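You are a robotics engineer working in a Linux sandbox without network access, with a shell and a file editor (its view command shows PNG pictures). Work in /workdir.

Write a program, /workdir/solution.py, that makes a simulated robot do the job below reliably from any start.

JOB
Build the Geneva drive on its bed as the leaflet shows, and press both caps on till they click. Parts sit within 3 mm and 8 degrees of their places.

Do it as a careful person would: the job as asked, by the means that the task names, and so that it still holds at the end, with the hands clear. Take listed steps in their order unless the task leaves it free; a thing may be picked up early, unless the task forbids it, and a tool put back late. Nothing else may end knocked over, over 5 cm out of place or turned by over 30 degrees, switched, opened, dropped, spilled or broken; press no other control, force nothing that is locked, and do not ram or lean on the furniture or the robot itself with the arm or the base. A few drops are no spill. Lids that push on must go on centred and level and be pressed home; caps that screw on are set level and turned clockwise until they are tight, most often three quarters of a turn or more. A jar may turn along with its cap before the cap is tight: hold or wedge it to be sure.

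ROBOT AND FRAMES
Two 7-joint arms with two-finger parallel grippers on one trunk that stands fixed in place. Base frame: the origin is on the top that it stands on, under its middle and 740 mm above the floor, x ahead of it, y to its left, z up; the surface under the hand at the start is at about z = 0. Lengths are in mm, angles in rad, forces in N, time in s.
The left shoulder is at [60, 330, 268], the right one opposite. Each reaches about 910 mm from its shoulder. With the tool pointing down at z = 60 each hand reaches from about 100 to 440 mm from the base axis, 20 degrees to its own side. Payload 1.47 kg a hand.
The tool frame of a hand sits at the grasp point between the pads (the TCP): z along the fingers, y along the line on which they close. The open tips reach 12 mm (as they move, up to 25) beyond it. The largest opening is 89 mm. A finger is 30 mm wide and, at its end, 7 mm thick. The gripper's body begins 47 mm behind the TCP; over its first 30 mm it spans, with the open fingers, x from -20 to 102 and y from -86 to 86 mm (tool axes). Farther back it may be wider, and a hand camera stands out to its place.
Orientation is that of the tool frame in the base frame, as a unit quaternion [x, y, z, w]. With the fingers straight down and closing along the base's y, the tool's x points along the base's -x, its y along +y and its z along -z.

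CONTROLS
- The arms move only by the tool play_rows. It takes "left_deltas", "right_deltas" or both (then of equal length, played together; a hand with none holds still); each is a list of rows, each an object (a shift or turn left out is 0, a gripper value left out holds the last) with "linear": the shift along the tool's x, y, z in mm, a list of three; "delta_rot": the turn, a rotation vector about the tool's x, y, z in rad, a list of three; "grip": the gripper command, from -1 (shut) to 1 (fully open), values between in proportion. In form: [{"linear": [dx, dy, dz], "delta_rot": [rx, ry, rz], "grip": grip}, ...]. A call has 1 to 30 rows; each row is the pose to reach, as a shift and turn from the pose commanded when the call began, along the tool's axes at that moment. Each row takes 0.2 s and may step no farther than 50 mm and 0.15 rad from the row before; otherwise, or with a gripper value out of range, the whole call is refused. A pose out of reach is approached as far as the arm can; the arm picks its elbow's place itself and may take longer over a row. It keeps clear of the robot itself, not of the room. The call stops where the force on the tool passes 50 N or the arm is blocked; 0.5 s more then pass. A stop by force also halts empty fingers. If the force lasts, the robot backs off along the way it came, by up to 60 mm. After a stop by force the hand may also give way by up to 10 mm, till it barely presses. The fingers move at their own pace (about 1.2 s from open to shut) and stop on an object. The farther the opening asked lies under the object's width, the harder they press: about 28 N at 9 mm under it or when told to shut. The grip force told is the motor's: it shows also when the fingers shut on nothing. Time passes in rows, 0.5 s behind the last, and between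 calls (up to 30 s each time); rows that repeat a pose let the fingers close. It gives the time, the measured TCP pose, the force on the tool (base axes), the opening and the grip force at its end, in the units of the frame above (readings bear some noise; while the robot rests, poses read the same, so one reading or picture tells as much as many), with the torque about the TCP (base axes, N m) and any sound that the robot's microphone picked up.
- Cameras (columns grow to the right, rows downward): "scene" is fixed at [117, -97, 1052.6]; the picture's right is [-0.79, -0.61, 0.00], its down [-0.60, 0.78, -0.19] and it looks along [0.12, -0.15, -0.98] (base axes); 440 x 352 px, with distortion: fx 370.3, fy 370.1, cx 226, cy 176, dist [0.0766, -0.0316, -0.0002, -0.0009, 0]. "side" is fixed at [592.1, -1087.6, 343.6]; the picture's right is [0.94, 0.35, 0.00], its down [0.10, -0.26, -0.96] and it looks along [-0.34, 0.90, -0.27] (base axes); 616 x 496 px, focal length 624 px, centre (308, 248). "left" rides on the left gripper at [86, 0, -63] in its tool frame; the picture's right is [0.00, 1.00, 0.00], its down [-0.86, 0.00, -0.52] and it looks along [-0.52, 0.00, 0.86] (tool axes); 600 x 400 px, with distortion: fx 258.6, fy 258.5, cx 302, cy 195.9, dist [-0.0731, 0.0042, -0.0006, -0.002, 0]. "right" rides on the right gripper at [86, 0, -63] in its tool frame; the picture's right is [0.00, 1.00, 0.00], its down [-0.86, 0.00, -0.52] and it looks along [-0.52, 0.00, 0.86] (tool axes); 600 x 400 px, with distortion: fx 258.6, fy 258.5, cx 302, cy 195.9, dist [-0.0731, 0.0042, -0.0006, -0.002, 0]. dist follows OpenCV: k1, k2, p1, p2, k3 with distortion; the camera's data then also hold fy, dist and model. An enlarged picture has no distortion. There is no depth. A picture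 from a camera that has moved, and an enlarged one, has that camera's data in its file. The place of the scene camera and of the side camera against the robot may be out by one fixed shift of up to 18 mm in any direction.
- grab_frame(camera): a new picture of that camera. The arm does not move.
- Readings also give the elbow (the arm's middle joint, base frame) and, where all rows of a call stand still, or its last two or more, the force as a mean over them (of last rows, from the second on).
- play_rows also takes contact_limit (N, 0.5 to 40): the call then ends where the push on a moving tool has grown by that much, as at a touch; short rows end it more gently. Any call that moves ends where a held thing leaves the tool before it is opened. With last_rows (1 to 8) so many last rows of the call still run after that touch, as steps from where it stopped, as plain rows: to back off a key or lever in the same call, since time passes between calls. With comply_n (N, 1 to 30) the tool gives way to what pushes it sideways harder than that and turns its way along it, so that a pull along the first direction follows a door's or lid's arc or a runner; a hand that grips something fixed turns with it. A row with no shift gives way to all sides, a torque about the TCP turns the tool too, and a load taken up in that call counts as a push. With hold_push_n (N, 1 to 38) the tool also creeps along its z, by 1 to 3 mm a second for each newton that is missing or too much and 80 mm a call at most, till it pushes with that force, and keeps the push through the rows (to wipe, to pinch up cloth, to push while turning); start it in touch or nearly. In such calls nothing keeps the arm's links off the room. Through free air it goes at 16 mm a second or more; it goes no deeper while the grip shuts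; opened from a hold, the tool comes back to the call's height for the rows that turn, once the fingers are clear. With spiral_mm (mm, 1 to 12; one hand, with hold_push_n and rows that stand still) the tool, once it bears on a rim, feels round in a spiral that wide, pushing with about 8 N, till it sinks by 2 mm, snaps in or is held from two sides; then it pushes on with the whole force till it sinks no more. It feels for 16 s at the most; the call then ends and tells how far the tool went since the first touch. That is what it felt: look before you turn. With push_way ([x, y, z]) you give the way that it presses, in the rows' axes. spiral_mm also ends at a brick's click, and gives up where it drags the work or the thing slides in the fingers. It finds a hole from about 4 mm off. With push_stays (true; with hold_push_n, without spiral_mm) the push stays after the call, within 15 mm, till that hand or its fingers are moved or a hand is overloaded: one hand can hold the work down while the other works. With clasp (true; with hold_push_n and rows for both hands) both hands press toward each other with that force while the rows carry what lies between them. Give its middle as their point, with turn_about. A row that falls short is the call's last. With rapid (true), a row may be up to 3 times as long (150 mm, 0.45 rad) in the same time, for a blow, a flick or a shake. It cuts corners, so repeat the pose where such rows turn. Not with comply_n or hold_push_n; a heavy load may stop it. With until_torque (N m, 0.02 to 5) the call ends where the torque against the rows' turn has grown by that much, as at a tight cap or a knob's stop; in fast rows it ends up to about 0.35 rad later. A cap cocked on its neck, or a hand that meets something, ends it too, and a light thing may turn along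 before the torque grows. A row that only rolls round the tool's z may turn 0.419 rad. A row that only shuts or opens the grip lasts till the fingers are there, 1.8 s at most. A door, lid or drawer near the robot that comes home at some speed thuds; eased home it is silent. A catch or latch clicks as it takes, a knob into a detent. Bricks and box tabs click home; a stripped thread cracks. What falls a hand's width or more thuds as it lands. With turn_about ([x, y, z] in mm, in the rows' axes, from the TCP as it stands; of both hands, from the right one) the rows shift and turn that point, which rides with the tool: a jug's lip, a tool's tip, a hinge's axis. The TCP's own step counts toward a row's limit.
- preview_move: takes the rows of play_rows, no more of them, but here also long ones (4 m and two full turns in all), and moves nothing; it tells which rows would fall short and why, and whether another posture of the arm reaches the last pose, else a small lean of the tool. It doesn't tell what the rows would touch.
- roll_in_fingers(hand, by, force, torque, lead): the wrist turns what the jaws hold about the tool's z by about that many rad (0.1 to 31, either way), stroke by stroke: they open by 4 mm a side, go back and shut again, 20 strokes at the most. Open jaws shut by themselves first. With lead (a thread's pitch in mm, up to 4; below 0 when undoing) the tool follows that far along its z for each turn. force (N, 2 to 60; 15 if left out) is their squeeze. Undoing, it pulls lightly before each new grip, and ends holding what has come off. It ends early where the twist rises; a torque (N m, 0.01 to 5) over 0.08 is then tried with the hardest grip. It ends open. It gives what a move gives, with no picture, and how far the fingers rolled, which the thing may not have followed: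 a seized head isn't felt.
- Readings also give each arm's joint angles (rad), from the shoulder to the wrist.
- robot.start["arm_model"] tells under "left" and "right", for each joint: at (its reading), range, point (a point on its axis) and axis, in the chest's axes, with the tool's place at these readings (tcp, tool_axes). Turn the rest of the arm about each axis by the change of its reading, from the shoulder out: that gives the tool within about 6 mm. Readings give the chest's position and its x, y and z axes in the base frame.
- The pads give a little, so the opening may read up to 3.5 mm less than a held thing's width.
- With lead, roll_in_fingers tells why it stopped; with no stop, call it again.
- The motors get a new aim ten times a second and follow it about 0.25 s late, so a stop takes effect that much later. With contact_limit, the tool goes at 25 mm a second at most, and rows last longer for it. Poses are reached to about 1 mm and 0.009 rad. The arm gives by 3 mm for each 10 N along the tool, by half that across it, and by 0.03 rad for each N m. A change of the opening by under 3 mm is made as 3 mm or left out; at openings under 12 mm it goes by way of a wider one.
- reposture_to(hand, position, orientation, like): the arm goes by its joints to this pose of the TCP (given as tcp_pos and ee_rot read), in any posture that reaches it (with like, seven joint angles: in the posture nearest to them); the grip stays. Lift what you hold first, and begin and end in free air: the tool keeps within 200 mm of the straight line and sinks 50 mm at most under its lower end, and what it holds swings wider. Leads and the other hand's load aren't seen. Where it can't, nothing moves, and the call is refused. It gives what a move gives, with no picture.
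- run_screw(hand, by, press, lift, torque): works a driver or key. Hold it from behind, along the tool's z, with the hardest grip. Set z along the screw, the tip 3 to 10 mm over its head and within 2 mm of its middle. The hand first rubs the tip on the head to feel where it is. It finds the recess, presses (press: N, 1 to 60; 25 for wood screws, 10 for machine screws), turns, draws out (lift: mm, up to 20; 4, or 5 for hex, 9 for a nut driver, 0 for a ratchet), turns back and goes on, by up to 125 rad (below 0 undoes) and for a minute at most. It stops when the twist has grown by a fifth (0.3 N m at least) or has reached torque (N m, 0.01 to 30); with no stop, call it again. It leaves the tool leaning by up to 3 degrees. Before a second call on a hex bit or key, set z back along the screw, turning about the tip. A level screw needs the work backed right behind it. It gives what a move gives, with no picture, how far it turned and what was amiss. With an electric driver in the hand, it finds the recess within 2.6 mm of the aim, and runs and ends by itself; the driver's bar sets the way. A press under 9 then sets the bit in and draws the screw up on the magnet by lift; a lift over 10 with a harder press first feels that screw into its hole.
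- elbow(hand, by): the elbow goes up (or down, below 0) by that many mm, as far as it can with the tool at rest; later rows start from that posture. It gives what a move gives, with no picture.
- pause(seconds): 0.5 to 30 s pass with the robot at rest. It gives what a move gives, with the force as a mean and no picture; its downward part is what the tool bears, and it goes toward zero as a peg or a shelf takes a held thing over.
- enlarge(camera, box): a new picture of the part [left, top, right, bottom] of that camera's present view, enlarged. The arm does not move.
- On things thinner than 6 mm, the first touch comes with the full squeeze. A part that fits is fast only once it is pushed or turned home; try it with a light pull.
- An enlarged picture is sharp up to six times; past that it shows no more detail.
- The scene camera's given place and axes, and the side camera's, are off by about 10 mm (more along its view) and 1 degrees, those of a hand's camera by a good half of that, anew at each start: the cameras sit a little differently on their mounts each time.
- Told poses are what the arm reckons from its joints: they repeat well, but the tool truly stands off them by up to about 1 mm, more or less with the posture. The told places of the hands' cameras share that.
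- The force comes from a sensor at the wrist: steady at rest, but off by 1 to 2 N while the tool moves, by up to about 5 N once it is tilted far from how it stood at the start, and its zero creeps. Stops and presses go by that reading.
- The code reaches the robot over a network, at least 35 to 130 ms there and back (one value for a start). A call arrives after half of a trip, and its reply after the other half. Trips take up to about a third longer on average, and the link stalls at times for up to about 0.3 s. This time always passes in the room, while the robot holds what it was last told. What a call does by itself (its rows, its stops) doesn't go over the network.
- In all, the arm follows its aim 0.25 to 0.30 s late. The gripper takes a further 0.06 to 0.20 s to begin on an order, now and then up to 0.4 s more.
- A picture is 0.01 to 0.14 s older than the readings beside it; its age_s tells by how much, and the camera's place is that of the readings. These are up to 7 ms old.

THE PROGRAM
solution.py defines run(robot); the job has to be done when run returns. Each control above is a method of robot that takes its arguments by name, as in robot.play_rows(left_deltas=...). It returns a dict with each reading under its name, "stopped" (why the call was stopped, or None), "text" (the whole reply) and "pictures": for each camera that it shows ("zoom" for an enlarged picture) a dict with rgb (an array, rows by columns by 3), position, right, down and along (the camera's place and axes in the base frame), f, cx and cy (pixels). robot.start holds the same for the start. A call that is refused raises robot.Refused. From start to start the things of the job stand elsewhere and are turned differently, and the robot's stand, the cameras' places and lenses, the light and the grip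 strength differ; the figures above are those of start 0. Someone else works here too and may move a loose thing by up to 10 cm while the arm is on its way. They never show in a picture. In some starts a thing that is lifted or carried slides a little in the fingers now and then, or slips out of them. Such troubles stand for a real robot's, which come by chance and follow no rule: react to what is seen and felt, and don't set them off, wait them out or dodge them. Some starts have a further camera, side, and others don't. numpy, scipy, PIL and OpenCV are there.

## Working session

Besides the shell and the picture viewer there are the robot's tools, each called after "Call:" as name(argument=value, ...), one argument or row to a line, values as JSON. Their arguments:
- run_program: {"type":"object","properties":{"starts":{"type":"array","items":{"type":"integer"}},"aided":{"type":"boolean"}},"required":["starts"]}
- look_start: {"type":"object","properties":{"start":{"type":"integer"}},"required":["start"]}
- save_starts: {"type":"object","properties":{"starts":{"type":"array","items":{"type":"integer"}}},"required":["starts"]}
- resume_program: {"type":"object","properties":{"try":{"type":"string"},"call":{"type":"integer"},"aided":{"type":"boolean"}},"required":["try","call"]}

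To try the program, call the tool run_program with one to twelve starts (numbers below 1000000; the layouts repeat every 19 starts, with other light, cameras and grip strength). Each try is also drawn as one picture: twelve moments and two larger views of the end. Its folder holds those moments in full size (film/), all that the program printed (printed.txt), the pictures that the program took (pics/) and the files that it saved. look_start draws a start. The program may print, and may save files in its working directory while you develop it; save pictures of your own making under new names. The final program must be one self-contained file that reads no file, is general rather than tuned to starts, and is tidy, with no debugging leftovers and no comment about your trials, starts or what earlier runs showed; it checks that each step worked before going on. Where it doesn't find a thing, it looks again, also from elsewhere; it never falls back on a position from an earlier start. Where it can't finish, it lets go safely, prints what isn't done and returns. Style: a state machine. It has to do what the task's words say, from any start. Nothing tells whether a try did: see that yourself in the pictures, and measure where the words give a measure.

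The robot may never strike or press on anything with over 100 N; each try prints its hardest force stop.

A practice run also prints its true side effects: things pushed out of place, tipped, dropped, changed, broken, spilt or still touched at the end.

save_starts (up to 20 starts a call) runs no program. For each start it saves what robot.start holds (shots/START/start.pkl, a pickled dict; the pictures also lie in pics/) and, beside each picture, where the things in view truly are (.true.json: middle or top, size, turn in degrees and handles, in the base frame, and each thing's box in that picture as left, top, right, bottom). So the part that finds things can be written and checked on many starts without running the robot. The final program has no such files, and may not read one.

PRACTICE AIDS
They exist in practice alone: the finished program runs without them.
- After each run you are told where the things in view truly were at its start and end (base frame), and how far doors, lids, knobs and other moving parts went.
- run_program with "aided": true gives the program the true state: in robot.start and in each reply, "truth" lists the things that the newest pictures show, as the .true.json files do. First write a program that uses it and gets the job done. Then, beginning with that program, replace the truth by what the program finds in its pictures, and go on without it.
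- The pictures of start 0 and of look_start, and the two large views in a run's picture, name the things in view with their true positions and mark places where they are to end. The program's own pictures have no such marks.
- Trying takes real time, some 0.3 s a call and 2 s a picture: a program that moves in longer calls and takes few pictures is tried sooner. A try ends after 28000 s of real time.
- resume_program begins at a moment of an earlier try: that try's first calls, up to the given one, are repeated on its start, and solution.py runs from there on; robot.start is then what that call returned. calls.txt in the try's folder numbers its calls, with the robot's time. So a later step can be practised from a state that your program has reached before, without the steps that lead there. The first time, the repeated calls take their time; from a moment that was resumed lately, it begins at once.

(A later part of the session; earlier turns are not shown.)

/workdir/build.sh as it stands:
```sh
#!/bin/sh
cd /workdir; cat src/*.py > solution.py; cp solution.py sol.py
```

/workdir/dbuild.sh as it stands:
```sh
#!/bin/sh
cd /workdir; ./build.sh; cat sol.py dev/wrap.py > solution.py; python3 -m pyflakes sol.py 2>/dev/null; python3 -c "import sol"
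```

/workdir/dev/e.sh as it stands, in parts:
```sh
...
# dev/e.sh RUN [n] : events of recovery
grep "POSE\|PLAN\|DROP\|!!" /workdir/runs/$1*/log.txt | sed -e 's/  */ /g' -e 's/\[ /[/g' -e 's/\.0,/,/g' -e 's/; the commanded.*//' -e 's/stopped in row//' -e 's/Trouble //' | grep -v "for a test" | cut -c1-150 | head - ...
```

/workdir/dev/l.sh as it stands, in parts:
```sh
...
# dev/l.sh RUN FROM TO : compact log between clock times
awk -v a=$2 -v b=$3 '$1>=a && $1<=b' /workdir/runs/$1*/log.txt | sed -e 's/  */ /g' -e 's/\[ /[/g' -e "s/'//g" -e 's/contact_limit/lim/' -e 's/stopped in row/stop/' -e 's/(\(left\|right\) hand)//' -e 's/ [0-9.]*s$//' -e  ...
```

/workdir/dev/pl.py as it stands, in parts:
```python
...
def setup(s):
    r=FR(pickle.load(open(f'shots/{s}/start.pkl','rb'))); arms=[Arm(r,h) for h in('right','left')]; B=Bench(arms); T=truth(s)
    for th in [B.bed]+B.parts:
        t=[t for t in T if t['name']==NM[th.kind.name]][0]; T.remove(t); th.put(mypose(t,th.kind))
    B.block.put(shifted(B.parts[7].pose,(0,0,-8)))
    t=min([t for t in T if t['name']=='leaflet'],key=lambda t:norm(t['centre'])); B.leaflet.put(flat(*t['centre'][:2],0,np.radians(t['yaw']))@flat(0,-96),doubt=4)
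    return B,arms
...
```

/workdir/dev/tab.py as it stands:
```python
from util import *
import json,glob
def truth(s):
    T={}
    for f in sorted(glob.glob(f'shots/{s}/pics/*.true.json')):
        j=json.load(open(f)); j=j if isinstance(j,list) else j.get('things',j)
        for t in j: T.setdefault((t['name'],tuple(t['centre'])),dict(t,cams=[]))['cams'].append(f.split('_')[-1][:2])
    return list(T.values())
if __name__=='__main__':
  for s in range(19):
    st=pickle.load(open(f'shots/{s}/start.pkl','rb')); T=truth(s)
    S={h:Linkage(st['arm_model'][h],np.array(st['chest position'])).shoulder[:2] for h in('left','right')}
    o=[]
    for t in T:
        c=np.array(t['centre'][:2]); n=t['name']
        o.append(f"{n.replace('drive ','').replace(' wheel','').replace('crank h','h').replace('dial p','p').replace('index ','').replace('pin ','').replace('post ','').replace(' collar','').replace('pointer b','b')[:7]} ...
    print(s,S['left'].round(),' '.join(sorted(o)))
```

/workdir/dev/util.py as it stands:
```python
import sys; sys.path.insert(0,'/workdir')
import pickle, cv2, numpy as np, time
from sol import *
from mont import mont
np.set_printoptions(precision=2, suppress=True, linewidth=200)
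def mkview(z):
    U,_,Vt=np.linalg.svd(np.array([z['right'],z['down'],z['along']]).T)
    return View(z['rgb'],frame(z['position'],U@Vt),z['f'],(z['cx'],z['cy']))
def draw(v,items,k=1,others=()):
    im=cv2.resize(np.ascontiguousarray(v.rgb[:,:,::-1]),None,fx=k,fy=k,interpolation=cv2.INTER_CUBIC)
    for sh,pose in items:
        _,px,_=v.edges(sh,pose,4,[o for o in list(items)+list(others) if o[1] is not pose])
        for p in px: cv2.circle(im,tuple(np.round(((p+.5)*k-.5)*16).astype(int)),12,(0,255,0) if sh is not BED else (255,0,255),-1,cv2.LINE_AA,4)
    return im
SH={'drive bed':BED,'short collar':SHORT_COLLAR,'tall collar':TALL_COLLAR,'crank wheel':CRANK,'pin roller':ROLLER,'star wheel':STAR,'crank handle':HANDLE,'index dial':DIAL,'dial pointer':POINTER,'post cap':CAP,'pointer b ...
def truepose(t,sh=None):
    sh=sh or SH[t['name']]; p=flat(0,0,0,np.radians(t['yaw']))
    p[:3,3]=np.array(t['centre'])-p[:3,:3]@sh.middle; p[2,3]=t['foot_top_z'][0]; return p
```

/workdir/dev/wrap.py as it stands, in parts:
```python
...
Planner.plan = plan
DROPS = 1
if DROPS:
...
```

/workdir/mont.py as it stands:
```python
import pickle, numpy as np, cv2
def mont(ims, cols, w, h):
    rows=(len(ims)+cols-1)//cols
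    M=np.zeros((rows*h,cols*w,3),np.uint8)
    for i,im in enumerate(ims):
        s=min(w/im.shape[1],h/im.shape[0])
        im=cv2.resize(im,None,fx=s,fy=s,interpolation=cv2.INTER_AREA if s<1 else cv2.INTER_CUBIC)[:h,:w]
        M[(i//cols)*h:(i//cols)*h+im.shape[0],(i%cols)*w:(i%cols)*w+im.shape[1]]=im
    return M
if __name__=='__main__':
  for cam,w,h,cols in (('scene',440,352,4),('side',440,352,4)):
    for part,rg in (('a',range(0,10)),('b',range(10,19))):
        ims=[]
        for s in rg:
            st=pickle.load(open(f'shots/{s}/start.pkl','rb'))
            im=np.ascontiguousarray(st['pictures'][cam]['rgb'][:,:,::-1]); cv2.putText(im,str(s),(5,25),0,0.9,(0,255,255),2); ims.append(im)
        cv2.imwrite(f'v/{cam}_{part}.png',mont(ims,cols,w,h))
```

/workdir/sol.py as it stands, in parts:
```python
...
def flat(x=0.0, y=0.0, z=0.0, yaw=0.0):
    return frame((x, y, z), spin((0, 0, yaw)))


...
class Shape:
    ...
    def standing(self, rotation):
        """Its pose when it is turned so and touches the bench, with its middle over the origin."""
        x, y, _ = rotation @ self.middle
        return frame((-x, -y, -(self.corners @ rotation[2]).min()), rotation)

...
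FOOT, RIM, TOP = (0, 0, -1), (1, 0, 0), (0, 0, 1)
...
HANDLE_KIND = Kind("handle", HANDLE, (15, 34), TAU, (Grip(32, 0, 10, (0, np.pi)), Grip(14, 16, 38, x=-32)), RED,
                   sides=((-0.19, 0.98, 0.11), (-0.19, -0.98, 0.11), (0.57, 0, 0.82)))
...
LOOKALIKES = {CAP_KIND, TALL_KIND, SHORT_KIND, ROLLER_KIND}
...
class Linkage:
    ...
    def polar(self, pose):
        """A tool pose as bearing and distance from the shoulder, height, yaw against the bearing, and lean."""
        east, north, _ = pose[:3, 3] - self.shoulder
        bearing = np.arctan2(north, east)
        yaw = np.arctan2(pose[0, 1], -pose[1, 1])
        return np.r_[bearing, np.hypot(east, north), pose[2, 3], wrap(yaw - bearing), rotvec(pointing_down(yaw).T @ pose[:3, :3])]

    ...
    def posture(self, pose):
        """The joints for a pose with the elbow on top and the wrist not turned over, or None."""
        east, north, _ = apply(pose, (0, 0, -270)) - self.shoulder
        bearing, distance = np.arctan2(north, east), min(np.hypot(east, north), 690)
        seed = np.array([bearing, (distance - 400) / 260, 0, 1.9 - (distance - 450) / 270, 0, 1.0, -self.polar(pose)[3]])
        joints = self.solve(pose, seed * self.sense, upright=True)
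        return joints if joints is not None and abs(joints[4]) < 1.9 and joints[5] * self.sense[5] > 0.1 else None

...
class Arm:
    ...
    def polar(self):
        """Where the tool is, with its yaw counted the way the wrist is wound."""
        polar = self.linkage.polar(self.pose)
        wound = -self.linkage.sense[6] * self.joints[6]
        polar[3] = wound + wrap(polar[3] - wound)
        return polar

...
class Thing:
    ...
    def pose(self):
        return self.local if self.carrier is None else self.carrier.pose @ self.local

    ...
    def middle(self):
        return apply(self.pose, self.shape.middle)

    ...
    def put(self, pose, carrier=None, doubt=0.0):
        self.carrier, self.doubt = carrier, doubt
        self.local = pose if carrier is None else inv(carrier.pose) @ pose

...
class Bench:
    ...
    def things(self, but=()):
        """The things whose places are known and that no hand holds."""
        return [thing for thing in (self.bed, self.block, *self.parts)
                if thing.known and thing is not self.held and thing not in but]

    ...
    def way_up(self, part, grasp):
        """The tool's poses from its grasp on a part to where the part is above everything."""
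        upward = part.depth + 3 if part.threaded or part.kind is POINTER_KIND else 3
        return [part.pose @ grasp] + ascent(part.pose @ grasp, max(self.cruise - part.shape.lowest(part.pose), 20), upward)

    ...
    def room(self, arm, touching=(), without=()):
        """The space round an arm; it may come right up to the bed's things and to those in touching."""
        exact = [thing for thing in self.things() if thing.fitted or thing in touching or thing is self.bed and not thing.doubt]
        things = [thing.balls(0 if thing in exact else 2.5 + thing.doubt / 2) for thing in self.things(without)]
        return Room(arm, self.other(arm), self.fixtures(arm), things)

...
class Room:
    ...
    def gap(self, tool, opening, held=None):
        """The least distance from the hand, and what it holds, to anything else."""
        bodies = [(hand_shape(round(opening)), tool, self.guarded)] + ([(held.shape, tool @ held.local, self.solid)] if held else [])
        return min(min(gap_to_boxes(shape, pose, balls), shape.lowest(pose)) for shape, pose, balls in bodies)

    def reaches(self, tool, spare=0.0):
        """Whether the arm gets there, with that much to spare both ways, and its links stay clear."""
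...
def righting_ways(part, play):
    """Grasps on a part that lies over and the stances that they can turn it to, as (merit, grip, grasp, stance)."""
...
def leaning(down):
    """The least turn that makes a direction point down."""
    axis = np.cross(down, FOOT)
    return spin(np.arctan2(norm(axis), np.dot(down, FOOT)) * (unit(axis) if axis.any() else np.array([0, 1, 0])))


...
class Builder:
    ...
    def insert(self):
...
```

```bash
cd /workdir; cat > dev/q2.py <<'EOF'
from pl import *
for s,k,down,yaw in ((3,3,RIM,1.5),(0,5,HANDLE_KIND.sides[0],0),(0,5,HANDLE_KIND.sides[0],1.5)):
    B,arms=setup(s); p=B.parts[k]
    for q in B.parts[:k]: q.put(q.home,q.base); q.fitted=True
    p.put(flat(*p.middle[:2],0,yaw)@p.shape.standing(leaning(down)))
    print(p.kind.name,p.middle,[(t.kind.name,round(norm(t.middle-p.middle))) for t in B.things() if norm(t.middle-p.middle)<130])
    for a in arms:
      here=B.room(a,[p]); seen=set()
      for m,grip,grasp,stance in righting_ways(p,5):
        t=p.pose@grasp; up=B.way_up(p,grasp)[-1]; key=tuple(a.linkage.polar(t)[[3,5]].round(1))
        if key in seen or m<-12 or len(seen)>14: continue
        seen.add(key)
        print(a.side[0],m,a.linkage.polar(t)[[1,3,4,5]],round(here.gap(t,grip.width+5),1),here.reaches(t,12),here.reaches(up,12))
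      break
EOF
python3 dev/q2.py
```

```text
roller [ 92.  124.    5.9] [('roller', 0)]
r 4 [463.52  -0.     0.     0.  ] -31.1 True True
r 4 [446.52   3.14   0.     0.  ] -9.6 False False
handle [ 103.   -174.     12.72] [('handle', 0)]
r 2 [160.16   0.33  -0.19  -0.5 ] -2.7 False False
r 1 [158.19   0.34  -0.19  -0.3 ] -2.8 False True
r 2 [154.35   0.35  -0.19  -0.13] -2.8 False False
r 1 [151.58   0.35  -0.19  -0.13] -3.8 False False
r 2 [166.8    0.32  -0.19   0.  ] 1.8 False False
r 2 [151.7    0.35  -0.19   0.  ] -2.8 False False
r 0 [162.55  -2.82   0.18   0.6 ] -2.7 False False
r 3 [170.72  -2.82  -0.07   0.9 ] -24.3 False True
handle [ 103.   -174.     12.72] [('handle', 0)]
r 2 [137.26   2.    -0.19  -0.5 ] -30.0 False False
r 1 [138.36   2.01  -0.19  -0.3 ] -29.8 False False
r 2 [140.44   2.04  -0.19  -0.13] -29.8 False False
r 1 [141.51   2.05  -0.19  -0.13] -29.6 False False
r 2 [135.22   1.95  -0.19   0.  ] -28.0 False False
r 2 [136.75   1.97  -0.19   0.  ] -26.4 False False
r 2 [141.89   2.05  -0.19   0.  ] -19.9 False False
r 3 [142.23   1.93   0.07  -0.5 ] -4.8 False True
r 2 [142.52   1.94   0.07  -0.3 ] -1.6 False False
r 3 [141.05   1.91   0.07  -0.13] -0.6 False False
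r -1 [145.67   1.84   0.33  -0.  ] 0.6 False True
r 0 [136.29  -1.16   0.18   0.6 ] -27.8 False False
r 3 [140.03  -1.25  -0.07   0.9 ] -7.6 True True
```

```bash
cd /workdir; sed -i 's/^DROPS = 1/DROPS = 0.5/' dev/wrap.py; ./dbuild.sh
```

```text
(no output)
```

Call:
run_program(
  starts=[38,39,41,43,44,46,47,33],
  aided=true,
)

```text
start 38: the program ran to its end; ended at 1303 s after 915 calls; force stops 0; side effects: none; picture: runs/024_start38/film.png
truly, at the start (base frame, mm): drive bed middle [322.0, -333.0, 38.0], turned -125.0 degrees; short collar middle [166.0, 140.0, 4.0], turned 165.0 degrees; tall collar middle [447.0, -77.0, 9.0], turned -101.0 degrees; crank wheel middle [173.0, -5.0, 22.0], turned -137.0 degrees; pin roller middle [291.0, -170.0, 5.0], turned 36.0 degrees; star wheel middle [564.0, -427.0, 17.0], turned -37.0 degrees; crank handle middle [103.0, -174.0, 20.0], turned -180.0 degrees; index dial middle [454.0, -214.0, 5.0], turned 61.0 degrees; dial pointer middle [339.0, 2.0, 33.0], turned -29.0 degrees; post cap middle [541.0, -214.0, 8.0], turned -89.0 degrees; post cap middle [454.0, -599.0, 8.0], turned -78.0 degrees; leaflet middle [588.0, 12.0, 133.0], turned -46.0 degrees; pointer block middle [337.0, 3.0, 11.0], turned -29.0 degrees
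truly, at the end (base frame, mm): drive bed middle [322.0, -333.0, 38.0], turned -125.0 degrees; short collar middle [352.0, -290.0, 19.0], turned -90.0 degrees; tall collar middle [312.0, -348.0, 24.0], turned -108.0 degrees; crank wheel middle [352.0, -291.0, 45.0], turned 55.0 degrees; pin roller middle [372.0, -262.0, 36.0], turned 21.0 degrees; star wheel middle [311.0, -348.0, 49.0], turned -5.0 degrees; crank handle middle [360.0, -280.0, 76.0], turned 55.0 degrees; index dial middle [312.0, -348.0, 61.0], turned 55.0 degrees; dial pointer middle [282.0, -390.0, 41.0], turned -125.0 degrees; post cap middle [352.0, -291.0, 74.0], turned -79.0 degrees; post cap middle [312.0, -348.0, 74.0], turned -35.0 degrees
CARRY (short collar): dropped for a test
CARRY (crank wheel): dropped for a test
APPROACH (roller): it is not where it was
CARRY (roller): dropped for a test
CARRY (handle): dropped for a test
CARRY (pointer): dropped for a test
EXAMINE (pointer): it is not where it was
EXAMINE (pointer): it is not where it was
EXAMINE (pointer): it is not where it was
CARRY (cap): dropped for a test
CARRY (cap): dropped for a test
The Geneva drive is built.

start 39: the program ran to its end; ended at 1538 s after 852 calls; force stops 0; side effects: none; picture: runs/024_start39/film.png
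truly, at the start (base frame, mm): drive bed middle [369.0, -357.0, 38.0], turned 49.0 degrees; short collar middle [56.0, -104.0, 4.0], turned 52.0 degrees; tall collar middle [559.0, -546.0, 9.0], turned -110.0 degrees; crank wheel middle [280.0, -97.0, 22.0], turned 94.0 degrees; pin roller middle [224.0, -314.0, 5.0], turned 168.0 degrees; star wheel middle [620.0, -368.0, 17.0], turned 125.0 degrees; crank handle middle [307.0, -226.0, 20.0], turned -29.0 degrees; index dial middle [404.0, -557.0, 5.0], turned -57.0 degrees; dial pointer middle [326.0, 17.0, 34.0], turned -40.0 degrees; post cap middle [504.0, -475.0, 8.0], turned 97.0 degrees; post cap middle [444.0, -458.0, 8.0], turned -12.0 degrees; leaflet middle [534.0, 46.0, 133.0], turned -48.0 degrees; pointer block middle [325.0, 18.0, 11.0], turned -40.0 degrees
truly, at the end (base frame, mm): drive bed middle [369.0, -357.0, 38.0], turned 49.0 degrees; short collar middle [336.0, -396.0, 19.0], turned -27.0 degrees; tall collar middle [381.0, -343.0, 24.0], turned -154.0 degrees; crank wheel middle [336.0, -396.0, 45.0], turned -130.0 degrees; pin roller middle [313.0, -424.0, 36.0], turned -134.0 degrees; star wheel middle [381.0, -343.0, 49.0], turned 109.0 degrees; crank handle middle [327.0, -407.0, 76.0], turned -130.0 degrees; index dial middle [381.0, -343.0, 61.0], turned -11.0 degrees; dial pointer middle [378.0, 3.0, 6.0], turned -23.0 degrees; post cap middle [504.0, -475.0, 8.0], turned 97.0 degrees; post cap middle [444.0, -458.0, 8.0], turned -12.0 degrees
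CARRY (short collar): dropped for a test
CARRY (tall collar): dropped for a test
CARRY (roller): dropped for a test
EXAMINE (roller): it is not where it was
CHOOSE (roller): there is no way to take it
EXAMINE (roller): it is not where it was
EXAMINE (roller): it is not where it was
EXAMINE (roller): it is not where it was
EXAMINE (roller): it is not where it was
EXAMINE (roller): it is not where it was
EXAMINE (roller): it is not where it was
EXAMINE (roller): it is not where it was
CARRY (pointer): dropped for a test
CHOOSE (pointer): there is no way to take it
CHOOSE (pointer): there is no way to take it
CHOOSE (pointer): there is no way to take it
CHOOSE (pointer): there is no way to take it
CHOOSE (pointer): there is no way to take it
CHOOSE (pointer): there is no way to take it
CHOOSE (pointer): there is no way to take it
CHOOSE (pointer): there is no way to take it
CHOOSE (pointer): there is no way to take it
CHOOSE (pointer): there is no way to take it
CHOOSE (pointer): there is no way to take it
CHOOSE (pointer): there is no way to take it
CHOOSE (pointer): there is no way to take it
CHOOSE (pointer): there is no way to take it
CHOOSE (pointer): there is no way to take it
CHOOSE (pointer): there is no way to take it
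Not fitted: pointer, cap, cap

start 41: the program ran to its end; ended at 1480 s after 865 calls; force stops 0; side effects: none; picture: runs/024_start41/film.png
truly, at the start (base frame, mm): drive bed middle [357.0, -209.0, 38.0], turned -45.0 degrees; short collar middle [238.0, 141.0, 4.0], turned 98.0 degrees; tall collar middle [237.0, -307.0, 9.0], turned -94.0 degrees; crank wheel middle [100.0, -154.0, 22.0], turned -145.0 degrees; pin roller middle [92.0, 124.0, 5.0], turned -66.0 degrees; star wheel middle [530.0, -321.0, 17.0], turned -45.0 degrees; crank handle middle [191.0, -234.0, 20.0], turned -23.0 degrees; index dial middle [254.0, -18.0, 5.0], turned -128.0 degrees; dial pointer middle [356.0, -3.0, 33.0], turned -30.0 degrees; post cap middle [411.0, -91.0, 8.0], turned -1.0 degrees; post cap middle [415.0, -537.0, 8.0], turned 176.0 degrees; pointer block middle [355.0, -2.0, 11.0], turned -30.0 degrees; leaflet middle [584.0, 12.0, 133.0], turned -40.0 degrees
truly, at the end (base frame, mm): drive bed middle [357.0, -209.0, 38.0], turned -45.0 degrees; short collar middle [321.0, -172.0, 19.0], turned 36.0 degrees; tall collar middle [370.0, -222.0, 24.0], turned -90.0 degrees; crank wheel middle [321.0, -172.0, 45.0], turned 134.0 degrees; pin roller middle [296.0, -147.0, 36.0], turned -139.0 degrees; star wheel middle [370.0, -221.0, 49.0], turned -45.0 degrees; crank handle middle [311.0, -162.0, 76.0], turned 134.0 degrees; index dial middle [370.0, -221.0, 61.0], turned -105.0 degrees; dial pointer middle [298.0, -5.0, 6.0], turned 128.0 degrees; post cap middle [411.0, -91.0, 8.0], turned -1.0 degrees; post cap middle [415.0, -537.0, 8.0], turned 176.0 degrees
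GRASP (short collar): stopped in row 7 (right hand): the held thing left the tool; the commanded pose is now the measured one
CARRY (short collar): dropped for a test
CARRY (tall collar): dropped for a test
GRASP (crank wheel): stopped in row 7 (right hand): the held thing left the tool; the commanded pose is now the measured one
CARRY (star wheel): dropped for a test
CARRY (handle): dropped for a test
SET_DOWN (handle): there is no clear way
CARRY (dial): dropped for a test
CARRY (pointer): dropped for a test
EXAMINE (pointer): it is not where it was
EXAMINE (pointer): it is not where it was
EXAMINE (pointer): it is not where it was
SET_DOWN (pointer): stopped in row 16 (left hand): the held thing left the tool; the commanded pose is now the measured one
CHOOSE (pointer): there is no way to take it
CHOOSE (pointer): there is no way to take it
CHOOSE (pointer): there is no way to take it
CHOOSE (pointer): there is no way to take it
CHOOSE (pointer): there is no way to take it
CHOOSE (pointer): there is no way to take it
CHOOSE (pointer): there is no way to take it
CHOOSE (pointer): there is no way to take it
CHOOSE (pointer): there is no way to take it
CHOOSE (pointer): there is no way to take it
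CHOOSE (pointer): there is no way to take it
CHOOSE (pointer): there is no way to take it
Not fitted: pointer, cap, cap

start 43: the program ran to its end; ended at 868 s after 591 calls; force stops 0; side effects: none; picture: runs/024_start43/film.png
truly, at the start (base frame, mm): drive bed middle [355.0, -192.0, 38.0], turned -38.0 degrees; short collar middle [132.0, -224.0, 4.0], turned 40.0 degrees; tall collar middle [491.0, -535.0, 9.0], turned -8.0 degrees; crank wheel middle [185.0, 142.0, 22.0], turned 68.0 degrees; pin roller middle [196.0, -121.0, 5.0], turned 161.0 degrees; star wheel middle [590.0, -249.0, 17.0], turned 139.0 degrees; crank handle middle [125.0, 17.0, 20.0], turned 62.0 degrees; index dial middle [413.0, -425.0, 5.0], turned 171.0 degrees; dial pointer middle [271.0, 53.0, 34.0], turned -59.0 degrees; post cap middle [216.0, -236.0, 8.0], turned 35.0 degrees; post cap middle [529.0, -363.0, 8.0], turned 3.0 degrees; leaflet middle [551.0, 66.0, 133.0], turned -43.0 degrees; pointer block middle [271.0, 55.0, 11.0], turned -59.0 degrees
truly, at the end (base frame, mm): drive bed middle [355.0, -192.0, 38.0], turned -38.0 degrees; short collar middle [314.0, -160.0, 19.0], turned -4.0 degrees; tall collar middle [369.0, -203.0, 24.0], turned 44.0 degrees; crank wheel middle [314.0, -160.0, 45.0], turned 141.0 degrees; pin roller middle [287.0, -139.0, 36.0], turned -70.0 degrees; star wheel middle [370.0, -203.0, 49.0], turned 143.0 degrees; crank handle middle [303.0, -151.0, 76.0], turned 142.0 degrees; index dial middle [370.0, -202.0, 61.0], turned -158.0 degrees; dial pointer middle [410.0, -235.0, 41.0], turned -38.0 degrees; post cap middle [370.0, -203.0, 74.0], turned 9.0 degrees; post cap middle [314.0, -160.0, 74.0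], turned -18.0 degrees
CARRY (short collar): dropped for a test
CARRY (crank wheel): dropped for a test
CARRY (roller): dropped for a test
SET_DOWN (roller): stopped in row 6 (right hand): the arm was blocked (forearm on something outside); the commanded pose is now the measured one
CARRY (star wheel): dropped for a test
CARRY (handle): dropped for a test
The Geneva drive is built.

start 44: the program ran to its end; ended at 1184 s after 815 calls; force stops 0; side effects: none; picture: runs/024_start44/film.png
truly, at the start (base frame, mm): drive bed middle [244.0, -219.0, 38.0], turned -134.0 degrees; short collar middle [407.0, -116.0, 4.0], turned 63.0 degrees; tall collar middle [369.0, -81.0, 9.0], turned 114.0 degrees; crank wheel middle [176.0, 81.0, 22.0], turned -144.0 degrees; pin roller middle [253.0, -62.0, 5.0], turned 45.0 degrees; star wheel middle [508.0, -319.0, 17.0], turned 52.0 degrees; crank handle middle [102.0, -110.0, 20.0], turned 147.0 degrees; index dial middle [332.0, -428.0, 5.0], turned 52.0 degrees; dial pointer middle [318.0, -16.0, 34.0], turned -40.0 degrees; post cap middle [455.0, -527.0, 8.0], turned 133.0 degrees; post cap middle [458.0, -93.0, 8.0], turned 44.0 degrees; leaflet middle [592.0, 1.0, 133.0], turned -47.0 degrees; pointer block middle [317.0, -15.0, 11.0], turned -40.0 degrees
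truly, at the end (base frame, mm): drive bed middle [244.0, -219.0, 38.0], turned -134.0 degrees; short collar middle [280.0, -182.0, 19.0], turned 99.0 degrees; tall collar middle [232.0, -232.0, 24.0], turned 161.0 degrees; crank wheel middle [280.0, -182.0, 45.0], turned 46.0 degrees; pin roller middle [304.0, -157.0, 36.0], turned 37.0 degrees; star wheel middle [231.0, -232.0, 49.0], turned 106.0 degrees; crank handle middle [289.0, -172.0, 76.0], turned 46.0 degrees; index dial middle [231.0, -232.0, 61.0], turned 106.0 degrees; dial pointer middle [195.0, -269.0, 41.0], turned -134.0 degrees; post cap middle [455.0, -527.0, 8.0], turned 133.0 degrees; post cap middle [462.0, -501.0, 10.0], turned 83.0 degrees
CARRY (crank wheel): dropped for a test
CARRY (handle): stopped in row 7 (right hand): the held thing left the tool; the commanded pose is now the measured one
CARRY (cap): dropped for a test
EXAMINE (cap): it is not where it was
EXAMINE (cap): it is not where it was
EXAMINE (cap): it is not where it was
EXAMINE (cap): it is not where it was
EXAMINE (cap): it is not where it was
EXAMINE (cap): it is not where it was
EXAMINE (cap): it is not where it was
EXAMINE (cap): it is not where it was
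EXAMINE (cap): it is not where it was
EXAMINE (cap): it is not where it was
EXAMINE (cap): it is not where it was
EXAMINE (cap): it is not where it was
EXAMINE (cap): it is not where it was
EXAMINE (cap): it is not where it was
EXAMINE (cap): it is not where it was
EXAMINE (cap): it is not where it was
Not fitted: cap, cap

start 46: the program ran to its end; ended at 991 s after 645 calls; force stops 0; side effects: none; picture: runs/024_start46/film.png
truly, at the start (base frame, mm): drive bed middle [500.0, 5.0, 38.0], turned 0.0 degrees; short collar middle [316.0, -248.0, 4.0], turned -34.0 degrees; tall collar middle [611.0, -129.0, 9.0], turned -39.0 degrees; crank wheel middle [220.0, 83.0, 22.0], turned -155.0 degrees; pin roller middle [290.0, -54.0, 5.0], turned -105.0 degrees; star wheel middle [797.0, -120.0, 17.0], turned -169.0 degrees; crank handle middle [458.0, -199.0, 20.0], turned -88.0 degrees; index dial middle [528.0, 147.0, 5.0], turned 85.0 degrees; dial pointer middle [379.0, 144.0, 33.0], turned 13.0 degrees; post cap middle [456.0, -117.0, 8.0], turned -11.0 degrees; post cap middle [685.0, 103.0, 8.0], turned -164.0 degrees; pointer block middle [378.0, 144.0, 11.0], turned 13.0 degrees; leaflet middle [596.0, 324.0, 133.0], turned 7.0 degrees
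truly, at the end (base frame, mm): drive bed middle [500.0, 5.0, 38.0], turned 0.0 degrees; short collar middle [448.0, 6.0, 19.0], turned -18.0 degrees; tall collar middle [518.0, 5.0, 24.0], turned 12.0 degrees; crank wheel middle [448.0, 5.0, 45.0], turned -179.0 degrees; pin roller middle [413.0, 5.0, 36.0], turned 74.0 degrees; star wheel middle [518.0, 5.0, 49.0], turned 180.0 degrees; crank handle middle [434.0, 5.0, 76.0], turned -179.0 degrees; index dial middle [518.0, 6.0, 61.0], turned 60.0 degrees; dial pointer middle [570.0, 5.0, 41.0], turned 0.0 degrees; post cap middle [448.0, 5.0, 74.0], turned -40.0 degrees; post cap middle [518.0, 5.0, 74.0], turned 178.0 degrees
CARRY (crank wheel): dropped for a test
CARRY (roller): dropped for a test
CARRY (star wheel): dropped for a test
GRASP (dial): stopped in row 8 (right hand): the force on the tool changed by as much as was asked; the commanded pose now lies on the row's line, as far along as the tool got
CARRY (pointer): dropped for a test
The Geneva drive is built.

start 47: the program ran to its end; ended at 564 s after 424 calls; force stops 0; side effects: none; picture: runs/024_start47/film.png
truly, at the start (base frame, mm): drive bed middle [395.0, -155.0, 38.0], turned 38.0 degrees; short collar middle [260.0, -127.0, 4.0], turned 120.0 degrees; tall collar middle [597.0, -317.0, 9.0], turned 60.0 degrees; crank wheel middle [144.0, -83.0, 22.0], turned 101.0 degrees; pin roller middle [232.0, -226.0, 5.0], turned -89.0 degrees; star wheel middle [308.0, -394.0, 17.0], turned 65.0 degrees; crank handle middle [90.0, 115.0, 20.0], turned 73.0 degrees; index dial middle [513.0, -370.0, 5.0], turned 47.0 degrees; dial pointer middle [270.0, 20.0, 34.0], turned -33.0 degrees; post cap middle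 [433.0, -352.0, 8.0], turned -154.0 degrees; post cap middle [607.0, -483.0, 8.0], turned -145.0 degrees; leaflet middle [523.0, 46.0, 133.0], turned -46.0 degrees; pointer block middle [269.0, 21.0, 11.0], turned -33.0 degrees
truly, at the end (base frame, mm): drive bed middle [395.0, -155.0, 38.0], turned 38.0 degrees; short collar middle [354.0, -187.0, 19.0], turned 99.0 degrees; tall collar middle [410.0, -144.0, 24.0], turned 85.0 degrees; crank wheel middle [354.0, -187.0, 45.0], turned -144.0 degrees; pin roller middle [326.0, -207.0, 36.0], turned -90.0 degrees; star wheel middle [409.0, -144.0, 49.0], turned 98.0 degrees; crank handle middle [342.0, -195.0, 76.0], turned -144.0 degrees; index dial middle [410.0, -144.0, 61.0], turned 98.0 degrees; dial pointer middle [451.0, -112.0, 41.0], turned 38.0 degrees; post cap middle [354.0, -187.0, 74.0], turned -149.0 degrees; post cap middle [409.0, -144.0, 74.0], turned -120.0 degrees
CARRY (dial): dropped for a test
CARRY (cap): dropped for a test
The Geneva drive is built.

start 33: the program ran to its end; ended at 2147 s after 1285 calls; force stops 0; side effects: none; picture: runs/024_start33/film.png
truly, at the start (base frame, mm): drive bed middle [330.0, -370.0, 38.0], turned 120.0 degrees; short collar middle [266.0, 134.0, 4.0], turned -169.0 degrees; tall collar middle [561.0, -151.0, 9.0], turned 132.0 degrees; crank wheel middle [-40.0, -214.0, 22.0], turned -51.0 degrees; pin roller middle [326.0, -20.0, 5.0], turned 95.0 degrees; star wheel middle [505.0, -270.0, 17.0], turned -52.0 degrees; crank handle middle [111.0, -17.0, 20.0], turned 168.0 degrees; index dial middle [409.0, -45.0, 5.0], turned 119.0 degrees; dial pointer middle [212.0, 60.0, 33.0], turned -65.0 degrees; post cap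 middle [261.0, -166.0, 8.0], turned -128.0 degrees; post cap middle [478.0, -449.0, 8.0], turned 127.0 degrees; leaflet middle [518.0, 98.0, 133.0], turned -48.0 degrees; pointer block middle [212.0, 61.0, 11.0], turned -65.0 degrees
truly, at the end (base frame, mm): drive bed middle [330.0, -370.0, 38.0], turned 120.0 degrees; short collar middle [356.0, -415.0, 19.0], turned 90.0 degrees; tall collar middle [321.0, -355.0, 24.0], turned 129.0 degrees; crank wheel middle [356.0, -416.0, 45.0], turned -60.0 degrees; pin roller middle [374.0, -446.0, 36.0], turned -3.0 degrees; star wheel middle [321.0, -355.0, 49.0], turned -60.0 degrees; crank handle middle [363.0, -427.0, 76.0], turned -60.0 degrees; index dial middle [321.0, -355.0, 61.0], turned 60.0 degrees; dial pointer middle [295.0, -310.0, 41.0], turned 120.0 degrees; post cap middle [343.0, -311.0, 23.0], turned 175.0 degrees; post cap middle [478.0, -449.0, 8.0], turned 127.0 degrees
APPROACH (short collar): the arm fell short
CARRY (short collar): stopped in row 1 (right hand): the held thing left the tool; the commanded pose is now the measured one
CARRY (tall collar): dropped for a test
CARRY (tall collar): stopped in row 5 (right hand): the held thing left the tool; the commanded pose is now the measured one
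CARRY (roller): dropped for a test
CARRY (dial): dropped for a test
CARRY (dial): stopped in row 9 (right hand): the held thing left the tool; the commanded pose is now the measured one
CARRY (pointer): stopped in row 13 (right hand): the held thing left the tool; the commanded pose is now the measured one
CARRY (pointer): dropped for a test
EXAMINE (pointer): it is not where it was
CHOOSE (pointer): there is no way to take it
APPROACH (pointer): it is not where it was
EXAMINE (pointer): it is not where it was
APPROACH (pointer): it is not where it was
EXAMINE (pointer): it is not where it was
EXAMINE (pointer): it is not where it was
EXAMINE (pointer): it is not where it was
EXAMINE (pointer): it is not where it was
EXAMINE (pointer): it is not where it was
CARRY (cap): dropped for a test
EXAMINE (cap): it is not where it was
EXAMINE (cap): it is not where it was
EXAMINE (cap): it is not where it was
EXAMINE (cap): it is not where it was
EXAMINE (cap): it is not where it was
EXAMINE (cap): it is not where it was
EXAMINE (cap): it is not where it was
EXAMINE (cap): it is not where it was
EXAMINE (cap): it is not where it was
CHOOSE (cap): there is no way to take it
EXAMINE (cap): it is not where it was
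EXAMINE (cap): it is not where it was
EXAMINE (cap): it is not where it was
EXAMINE (cap): it is not where it was
EXAMINE (cap): it is not where it was
EXAMINE (cap): it is not where it was
Not fitted: cap, cap
```

```bash
cd /workdir; for s in 39 41; do echo == $s; grep "POSE\|PLAN\|DROP\|!!" runs/024_start$s/log.txt | sed -e 's/  */ /g' -e 's/\[ /[/g' -e 's/\.0,/,/g' -e 's/; the commanded.*//' -e 's/stopped in row//' -e 's/Trouble //' | grep -v "for a test\|not where\|no way to" | uniq -f2 | cut -c1-130 | head -44; done
```

```text
== 39
 86.8 #57 DROP short collar 0.00 0.35 [72.8 -101. 92.1]
 112.4 #76 POSE18 short collar 0.78 at [73.6 -98.2 4. ] tilt 0 true [([74, -98, 4.0], 0)] 9.6s
 176.5 #116 DROP tall collar 0.00 0.61 [557.7 -545.9 106.2]
 196.4 #133 POSE35 tall collar 0.80 at [484.5 -515.4 8.5] tilt 0 true [([485, -515, 9.0], 180)] 9.1s
 338.6 #231 POSE63 roller 0.80 at [231.5 -82.5 5. ] tilt 0 true [([231, -82, 5.0], 0)] 8.6s
 367.2 #244 DROP roller 0.98 0.08 [312.9 -423. 113. ]
 387.9 #261 POSE69 roller 0.41 at [322.8 -237.1 33.1] tilt 0 true [([313, -423, 36.0], 0)] 8.3s
 416.3 #278 POSE73 roller 0.66 at [322. -238.3 27.7] tilt 89 true [([313, -423, 36.0], 0)] 8.8s
 416.3 #278 PLAN None 0.7s
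 453.2 #301 POSE78 roller 0.23 at [426.2 -287.2 18.8] tilt 84 true [([313, -423, 36.0], 0)] 8.3s
 481.9 #318 POSE82 roller 0.43 at [322. -237.4 28.5] tilt 89 true [([313, -423, 36.0], 0)] 8.4s
 517.9 #341 POSE87 roller 0.38 at [379.4 -242.2 21.1] tilt 68 true [([313, -423, 36.0], 0)] 8.1s
 554.4 #364 POSE92 roller 0.39 at [311.8 -421.1 42.3] tilt 87 true [([313, -423, 36.0], 0)] 8.5s
 593.2 #388 POSE97 roller 0.43 at [344.9 -358.2 26.6] tilt 78 true [([313, -423, 36.0], 0)] 8.5s
 630.5 #411 POSE102 roller 0.30 at [329.5 -239.5 18.9] tilt 83 true [([313, -423, 36.0], 0)] 9.7s
 668.4 #434 POSE107 roller 0.50 at [383.6 -246.6 11.4] tilt 66 true [([313, -423, 36.0], 0)] 8.8s
 706.0 #457 POSE112 roller 0.75 at [312.5 -422.8 36.8] tilt 0 true [([313, -423, 36.0], 0)] 9.1s
 865.7 #573 DROP pointer 0.31 0.72 [368.2 -58.4 152.8]
 887.2 #591 POSE153 pointer 0.71 at [377.3 3. 7.1] tilt 88 true [([378, 3, 6.0], 90)] 19.0s
 887.2 #591 PLAN None 0.3s
 927.4 #608 POSE157 pointer 0.72 at [376.8 3. 7. ] tilt 88 true [([378, 3, 6.0], 90)] 20.0s
 927.4 #608 PLAN None 0.3s
 968.6 #625 POSE161 pointer 0.70 at [377. 2.9 6.9] tilt 88 true [([378, 3, 6.0], 90)] 22.8s
 968.6 #625 PLAN None 0.3s
1012.4 #642 POSE165 pointer 0.71 at [376.9 2.9 6.9] tilt 89 true [([378, 3, 6.0], 90)] 19.5s
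1012.4 #642 PLAN None 0.3s
1052.9 #659 POSE169 pointer 0.71 at [376.9 2.9 6.9] tilt 88 true [([378, 3, 6.0], 90)] 19.2s
1052.9 #659 PLAN None 0.3s
1093.1 #676 POSE173 pointer 0.70 at [377. 2.8 6.9] tilt 88 true [([378, 3, 6.0], 90)] 19.3s
1093.1 #676 PLAN None 0.3s
1133.5 #693 POSE177 pointer 0.70 at [376.8 3.1 6.9] tilt 89 true [([378, 3, 6.0], 90)] 20.1s
1133.5 #693 PLAN None 0.3s
1174.6 #710 POSE181 pointer 0.70 at [376.9 2.9 6.9] tilt 89 true [([378, 3, 6.0], 90)] 18.0s
1174.6 #710 PLAN None 0.3s
1213.6 #727 POSE185 pointer 0.73 at [376.9 3.1 6.9] tilt 88 true [([378, 3, 6.0], 90)] 18.7s
1213.6 #727 PLAN None 0.3s
1253.2 #744 POSE189 pointer 0.71 at [377.2 2.9 7. ] tilt 88 true [([378, 3, 6.0], 90)] 19.4s
1253.2 #744 PLAN None 0.3s
1293.5 #761 POSE193 pointer 0.70 at [376.7 3.1 6.9] tilt 88 true [([378, 3, 6.0], 90)] 19.0s
1293.5 #761 PLAN None 0.3s
1334.9 #779 POSE197 pointer 0.71 at [376.8 2.9 7. ] tilt 88 true [([378, 3, 6.0], 90)] 20.4s
1334.9 #779 PLAN None 0.3s
1377.0 #796 POSE201 pointer 0.69 at [376.9 3. 7. ] tilt 88 true [([378, 3, 6.0], 90)] 17.4s
1377.0 #796 PLAN None 0.3s
== 41
 80.9 #56 !!  7 (right hand): the held thing left the tool
 98.2 #75 POSE18 short collar 0.67 at [234.4 140.2 4. ] tilt 0 true [([235, 142, 4.0], 0)] 9.1s
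 124.0 #87 DROP short collar 0.00 0.20 [233.8 140.2 101.4]
 140.5 #105 POSE24 short collar 0.67 at [234.8 140. 4. ] tilt 0 true [([235, 141, 4.0], 0)] 8.8s
 198.9 #145 DROP tall collar 0.00 0.13 [266.8 -307.1 106.9]
 217.4 #163 POSE41 tall collar 0.72 at [229.1 -335.1 8.5] tilt 0 true [([230, -336, 9.0], 0)] 9.1s
 280.8 #206 !!  7 (right hand): the held thing left the tool
 300.6 #225 POSE57 crank wheel 0.61 at [97.1 -141.4 21.5] tilt 0 true [([98, -140, 22.0], 0)] 16.3s
 404.2 #298 DROP star wheel 0.87 0.21 [368.2 -221.8 126.1]
 420.9 #315 POSE85 star wheel 0.76 at [337.9 -273.8 36.4] tilt 20 true [([339, -274, 36.0], 20)] 17.5s
 490.2 #356 DROP handle 0.00 0.09 [220.5 -246.4 118.3]
 508.5 #373 POSE99 handle 0.62 at [290.1 -322.9 12.9] tilt 97 true [([291, -323, 12.0], 96)] 20.6s
 508.5 #373 PLAN stage pick tilt 4 end tilt 63 part 34 0.3s
 579.9 #417 !! there is no clear way
 616.8 #445 POSE111 handle 0.73 at [183.4 127.4 20. ] tilt 0 true [([184, 128, 20.0], 0)] 22.9s
 699.1 #489 DROP dial 0.00 0.10 [254.2 -17.2 122.7]
 716.5 #506 POSE128 dial 0.81 at [275.8 -4.6 5. ] tilt 0 true [([254, -17, 123.0], 5)] 10.1s
 797.3 #567 DROP pointer 0.14 0.77 [341.4 5.4 153.1]
 816.8 #585 POSE154 pointer 0.16 at [394.7 -246.3 38.7] tilt 157 true [([254, -100, 6.0], 90)] 19.7s
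 856.5 #602 POSE158 pointer 0.37 at [344.6 -241.1 33. ] tilt 143 true [([254, -100, 6.0], 90)] 20.7s
 896.9 #619 POSE162 pointer 0.17 at [396.3 -245.4 33.7] tilt 151 true [([254, -100, 6.0], 90)] 22.8s
 939.5 #636 POSE166 pointer 0.57 at [253.7 -100.3 6.3] tilt 90 true [([254, -100, 6.0], 90)] 20.5s
 939.5 #636 PLAN stage pick tilt 17 end tilt 63 part 10 0.2s
 988.3 #650 !!  16 (left hand): the held thing left the tool
1008.7 #668 POSE172 pointer 0.68 at [298.7 -4.7 6.2] tilt 89 true [([298, -5, 6.0], 90)] 18.9s
1008.7 #668 PLAN None 0.3s
1046.5 #685 POSE176 pointer 0.61 at [297.5 -6. 8.4] tilt 83 true [([298, -5, 6.0], 90)] 20.5s
1046.5 #685 PLAN None 0.5s
1086.1 #702 POSE180 pointer 0.63 at [298.9 -4.4 6.2] tilt 89 true [([298, -5, 6.0], 90)] 20.1s
1086.1 #702 PLAN None 0.3s
1126.3 #720 POSE184 pointer 0.62 at [298.3 -4.8 5.5] tilt 90 true [([298, -5, 6.0], 90)] 18.9s
1126.3 #720 PLAN None 0.3s
1165.4 #738 POSE188 pointer 0.63 at [298.7 -4.7 5.9] tilt 89 true [([298, -5, 6.0], 90)] 20.3s
1165.4 #738 PLAN None 0.3s
1207.5 #757 POSE192 pointer 0.61 at [298.5 -4.4 6.1] tilt 88 true [([298, -5, 6.0], 90)] 18.8s
1207.5 #757 PLAN None 0.3s
1246.6 #775 POSE196 pointer 0.67 at [298.4 -4.4 5.9] tilt 89 true [([298, -5, 6.0], 90)] 20.5s
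1246.6 #775 PLAN None 0.3s
1288.2 #793 POSE200 pointer 0.66 at [298.7 -4.3 6.5] tilt 87 true [([298, -5, 6.0], 90)] 18.4s
1288.2 #793 PLAN None 0.3s
1325.4 #810 POSE204 pointer 0.61 at [298.3 -4.6 5.5] tilt 90 true [([298, -5, 6.0], 90)] 19.2s
1325.4 #810 PLAN None 0.2s
1363.6 #827 POSE208 pointer 0.66 at [298.6 -4.4 5.9] tilt 89 true [([298, -5, 6.0], 90)] 21.0s
1363.6 #827 PLAN None 0.3s
```

```bash
cd /workdir; cat dev/m.py; for s in 44 33; do echo == $s; grep "POSE\|PLAN\|DROP\|!!\|LEADS" runs/024_start$s/log.txt | sed -e 's/  */ /g' -e 's/\[ /[/g' -e 's/\.0,/,/g' -e 's/; the commanded.*//' -e 's/stopped in row//' -e 's/Trouble //' | grep -v "for a test\|not where\|no way to" | grep -A7 "DROP cap"| cut -c1-200; done; python3 - <<'EOF'
import cv2,sys
sys.path.insert(0,'/workdir')
from mont import mont
ims=[cv2.imread(f'/workdir/runs/024_start{s}/fit{n:03d}.jpg') for s,ns in ((39,(151,152,153)),(41,(170,171,172))) for n in ns]
cv2.imwrite('/workdir/v/m.jpg',mont(ims,3,480,320))
EOF
```

```text
# montage: python3 dev/m.py rundir n1 n2 ... -> v/m.jpg
import sys, cv2, numpy as np, glob
d = sys.argv[1]
if not d.startswith('runs'): d = glob.glob(f'runs/{d}*')[0]
ims = [cv2.resize(cv2.imread(f'{d}/fit{int(n):03d}.jpg'), (600, 400)) for n in sys.argv[2:]]
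c = 2 if len(ims) <= 4 else 3
while len(ims) % c: ims.append(np.zeros_like(ims[0]))
cv2.imwrite('v/m.jpg', np.vstack([np.hstack(ims[i:i + c]) for i in range(0, len(ims), c)]))
== 44
 513.9 #370 DROP cap 0.00 0.50 [458.7 -93.9 126. ]
 519.2 #377 LEADS109 cap last [459. -94.] 0.65[-166. -354.] 0.58[-204. -328.] 0.54[210. -206.] 0.47[-228. -332.] 0.35[280. -110.] 0.32[352. -178.] true [([455, -527, 8.0], 0), ([462, -501, 10.0], 90)]
 524.2 #383 LEADS110 cap last [459. -94.] 0.67[156. -730.] 0.48[200. -718.] 0.45[466. -502.] 0.39[346. -14.] 0.38[228. -222.] 0.35[278. -234.] true [([455, -527, 8.0], 0), ([462, -501, 10.0], 90)]
 532.2 #390 LEADS111 cap last [459. -94.] 0.45[226. -264.] 0.28[274. -146.] 0.23[354. -192.] 0.19[250. -242.] 0.17[230. -220.] 0.14[344. -212.] true [([455, -527, 8.0], 0), ([462, -501, 10.0], 90)]
 543.7 #403 LEADS112 cap last [459. -94.] 0.90[200. -234.] 0.62[854. -662.] 0.62[744. -682.] 0.57[362. -806.] 0.55[220. -262.] 0.52[132. -242.] true [([455, -527, 8.0], 0), ([462, -501, 10.0], 90)]
 568.6 #417 POSE115 cap 0.33 at [203.3 -277.2 43.3] tilt 49 true [([455, -527, 8.0], 0), ([462, -501, 10.0], 90)] 8.7s
 584.3 #424 LEADS116 cap last [459. -94.] 0.57[-166. -362.] 0.56[208. -208.] 0.48[-226. -332.] 0.40[-192. -330.] 0.36[302. -170.] 0.33[228. -198.] true [([455, -527, 8.0], 0), ([462, -501, 10.0], 90)]
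 589.2 #430 LEADS117 cap last [459. -94.] 0.69[156. -728.] 0.62[466. -504.] 0.54[198. -712.] 0.48[188. -760.] 0.46[276. -236.] 0.39[228. -224.] true [([455, -527, 8.0], 0), ([462, -501, 10.0], 90)]
== 33
1605.5 #964 DROP cap 0.59 0.08 [346.9 -299.3 135. ]
1609.5 #971 LEADS218 cap last [347. -299.] 0.77[332. -312.] 0.71[318. -504.] 0.57[334. -342.] 0.40[-100. -554.] 0.38[296. -320.] 0.27[356. -464.] true [([343, -311, 23.0], 0), ([478, -449, 8.0], 0)]
1623.3 #981 POSE221 cap 0.28 at [319.5 -307.1 78. ] tilt 86 true [([343, -311, 23.0], 0), ([478, -449, 8.0], 0)] 10.2s
1639.8 #988 LEADS222 cap last [347. -299.] 0.79[332. -312.] 0.70[318. -504.] 0.58[336. -342.] 0.52[-104. -572.] 0.41[296. -322.] 0.31[-158. -448.] true [([343, -311, 23.0], 0), ([478, -449, 8.0], 0)]
1653.5 #998 POSE225 cap 0.42 at [320.5 -317. 35. ] tilt 86 true [([343, -311, 23.0], 0), ([478, -449, 8.0], 0)] 10.3s
1670.1 #1005 LEADS226 cap last [347. -299.] 0.76[330. -312.] 0.71[320. -504.] 0.60[336. -342.] 0.42[-102. -574.] 0.37[296. -320.] 0.26[-170. -452.] true [([343, -311, 23.0], 0), ([478, -449, 8.0], 0)]
1684.9 #1016 POSE229 cap 0.34 at [297.6 -300.8 42.7] tilt 75 true [([343, -311, 23.0], 0), ([478, -449, 8.0], 0)] 9.7s
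1700.9 #1023 LEADS230 cap last [347. -299.] 0.77[332. -312.] 0.70[318. -504.] 0.59[336. -342.] 0.41[296. -322.] 0.31[-152. -448.] 0.30[-102. -574.] true [([343, -311, 23.0], 0), ([478, -449, 8.0], 0)]
```

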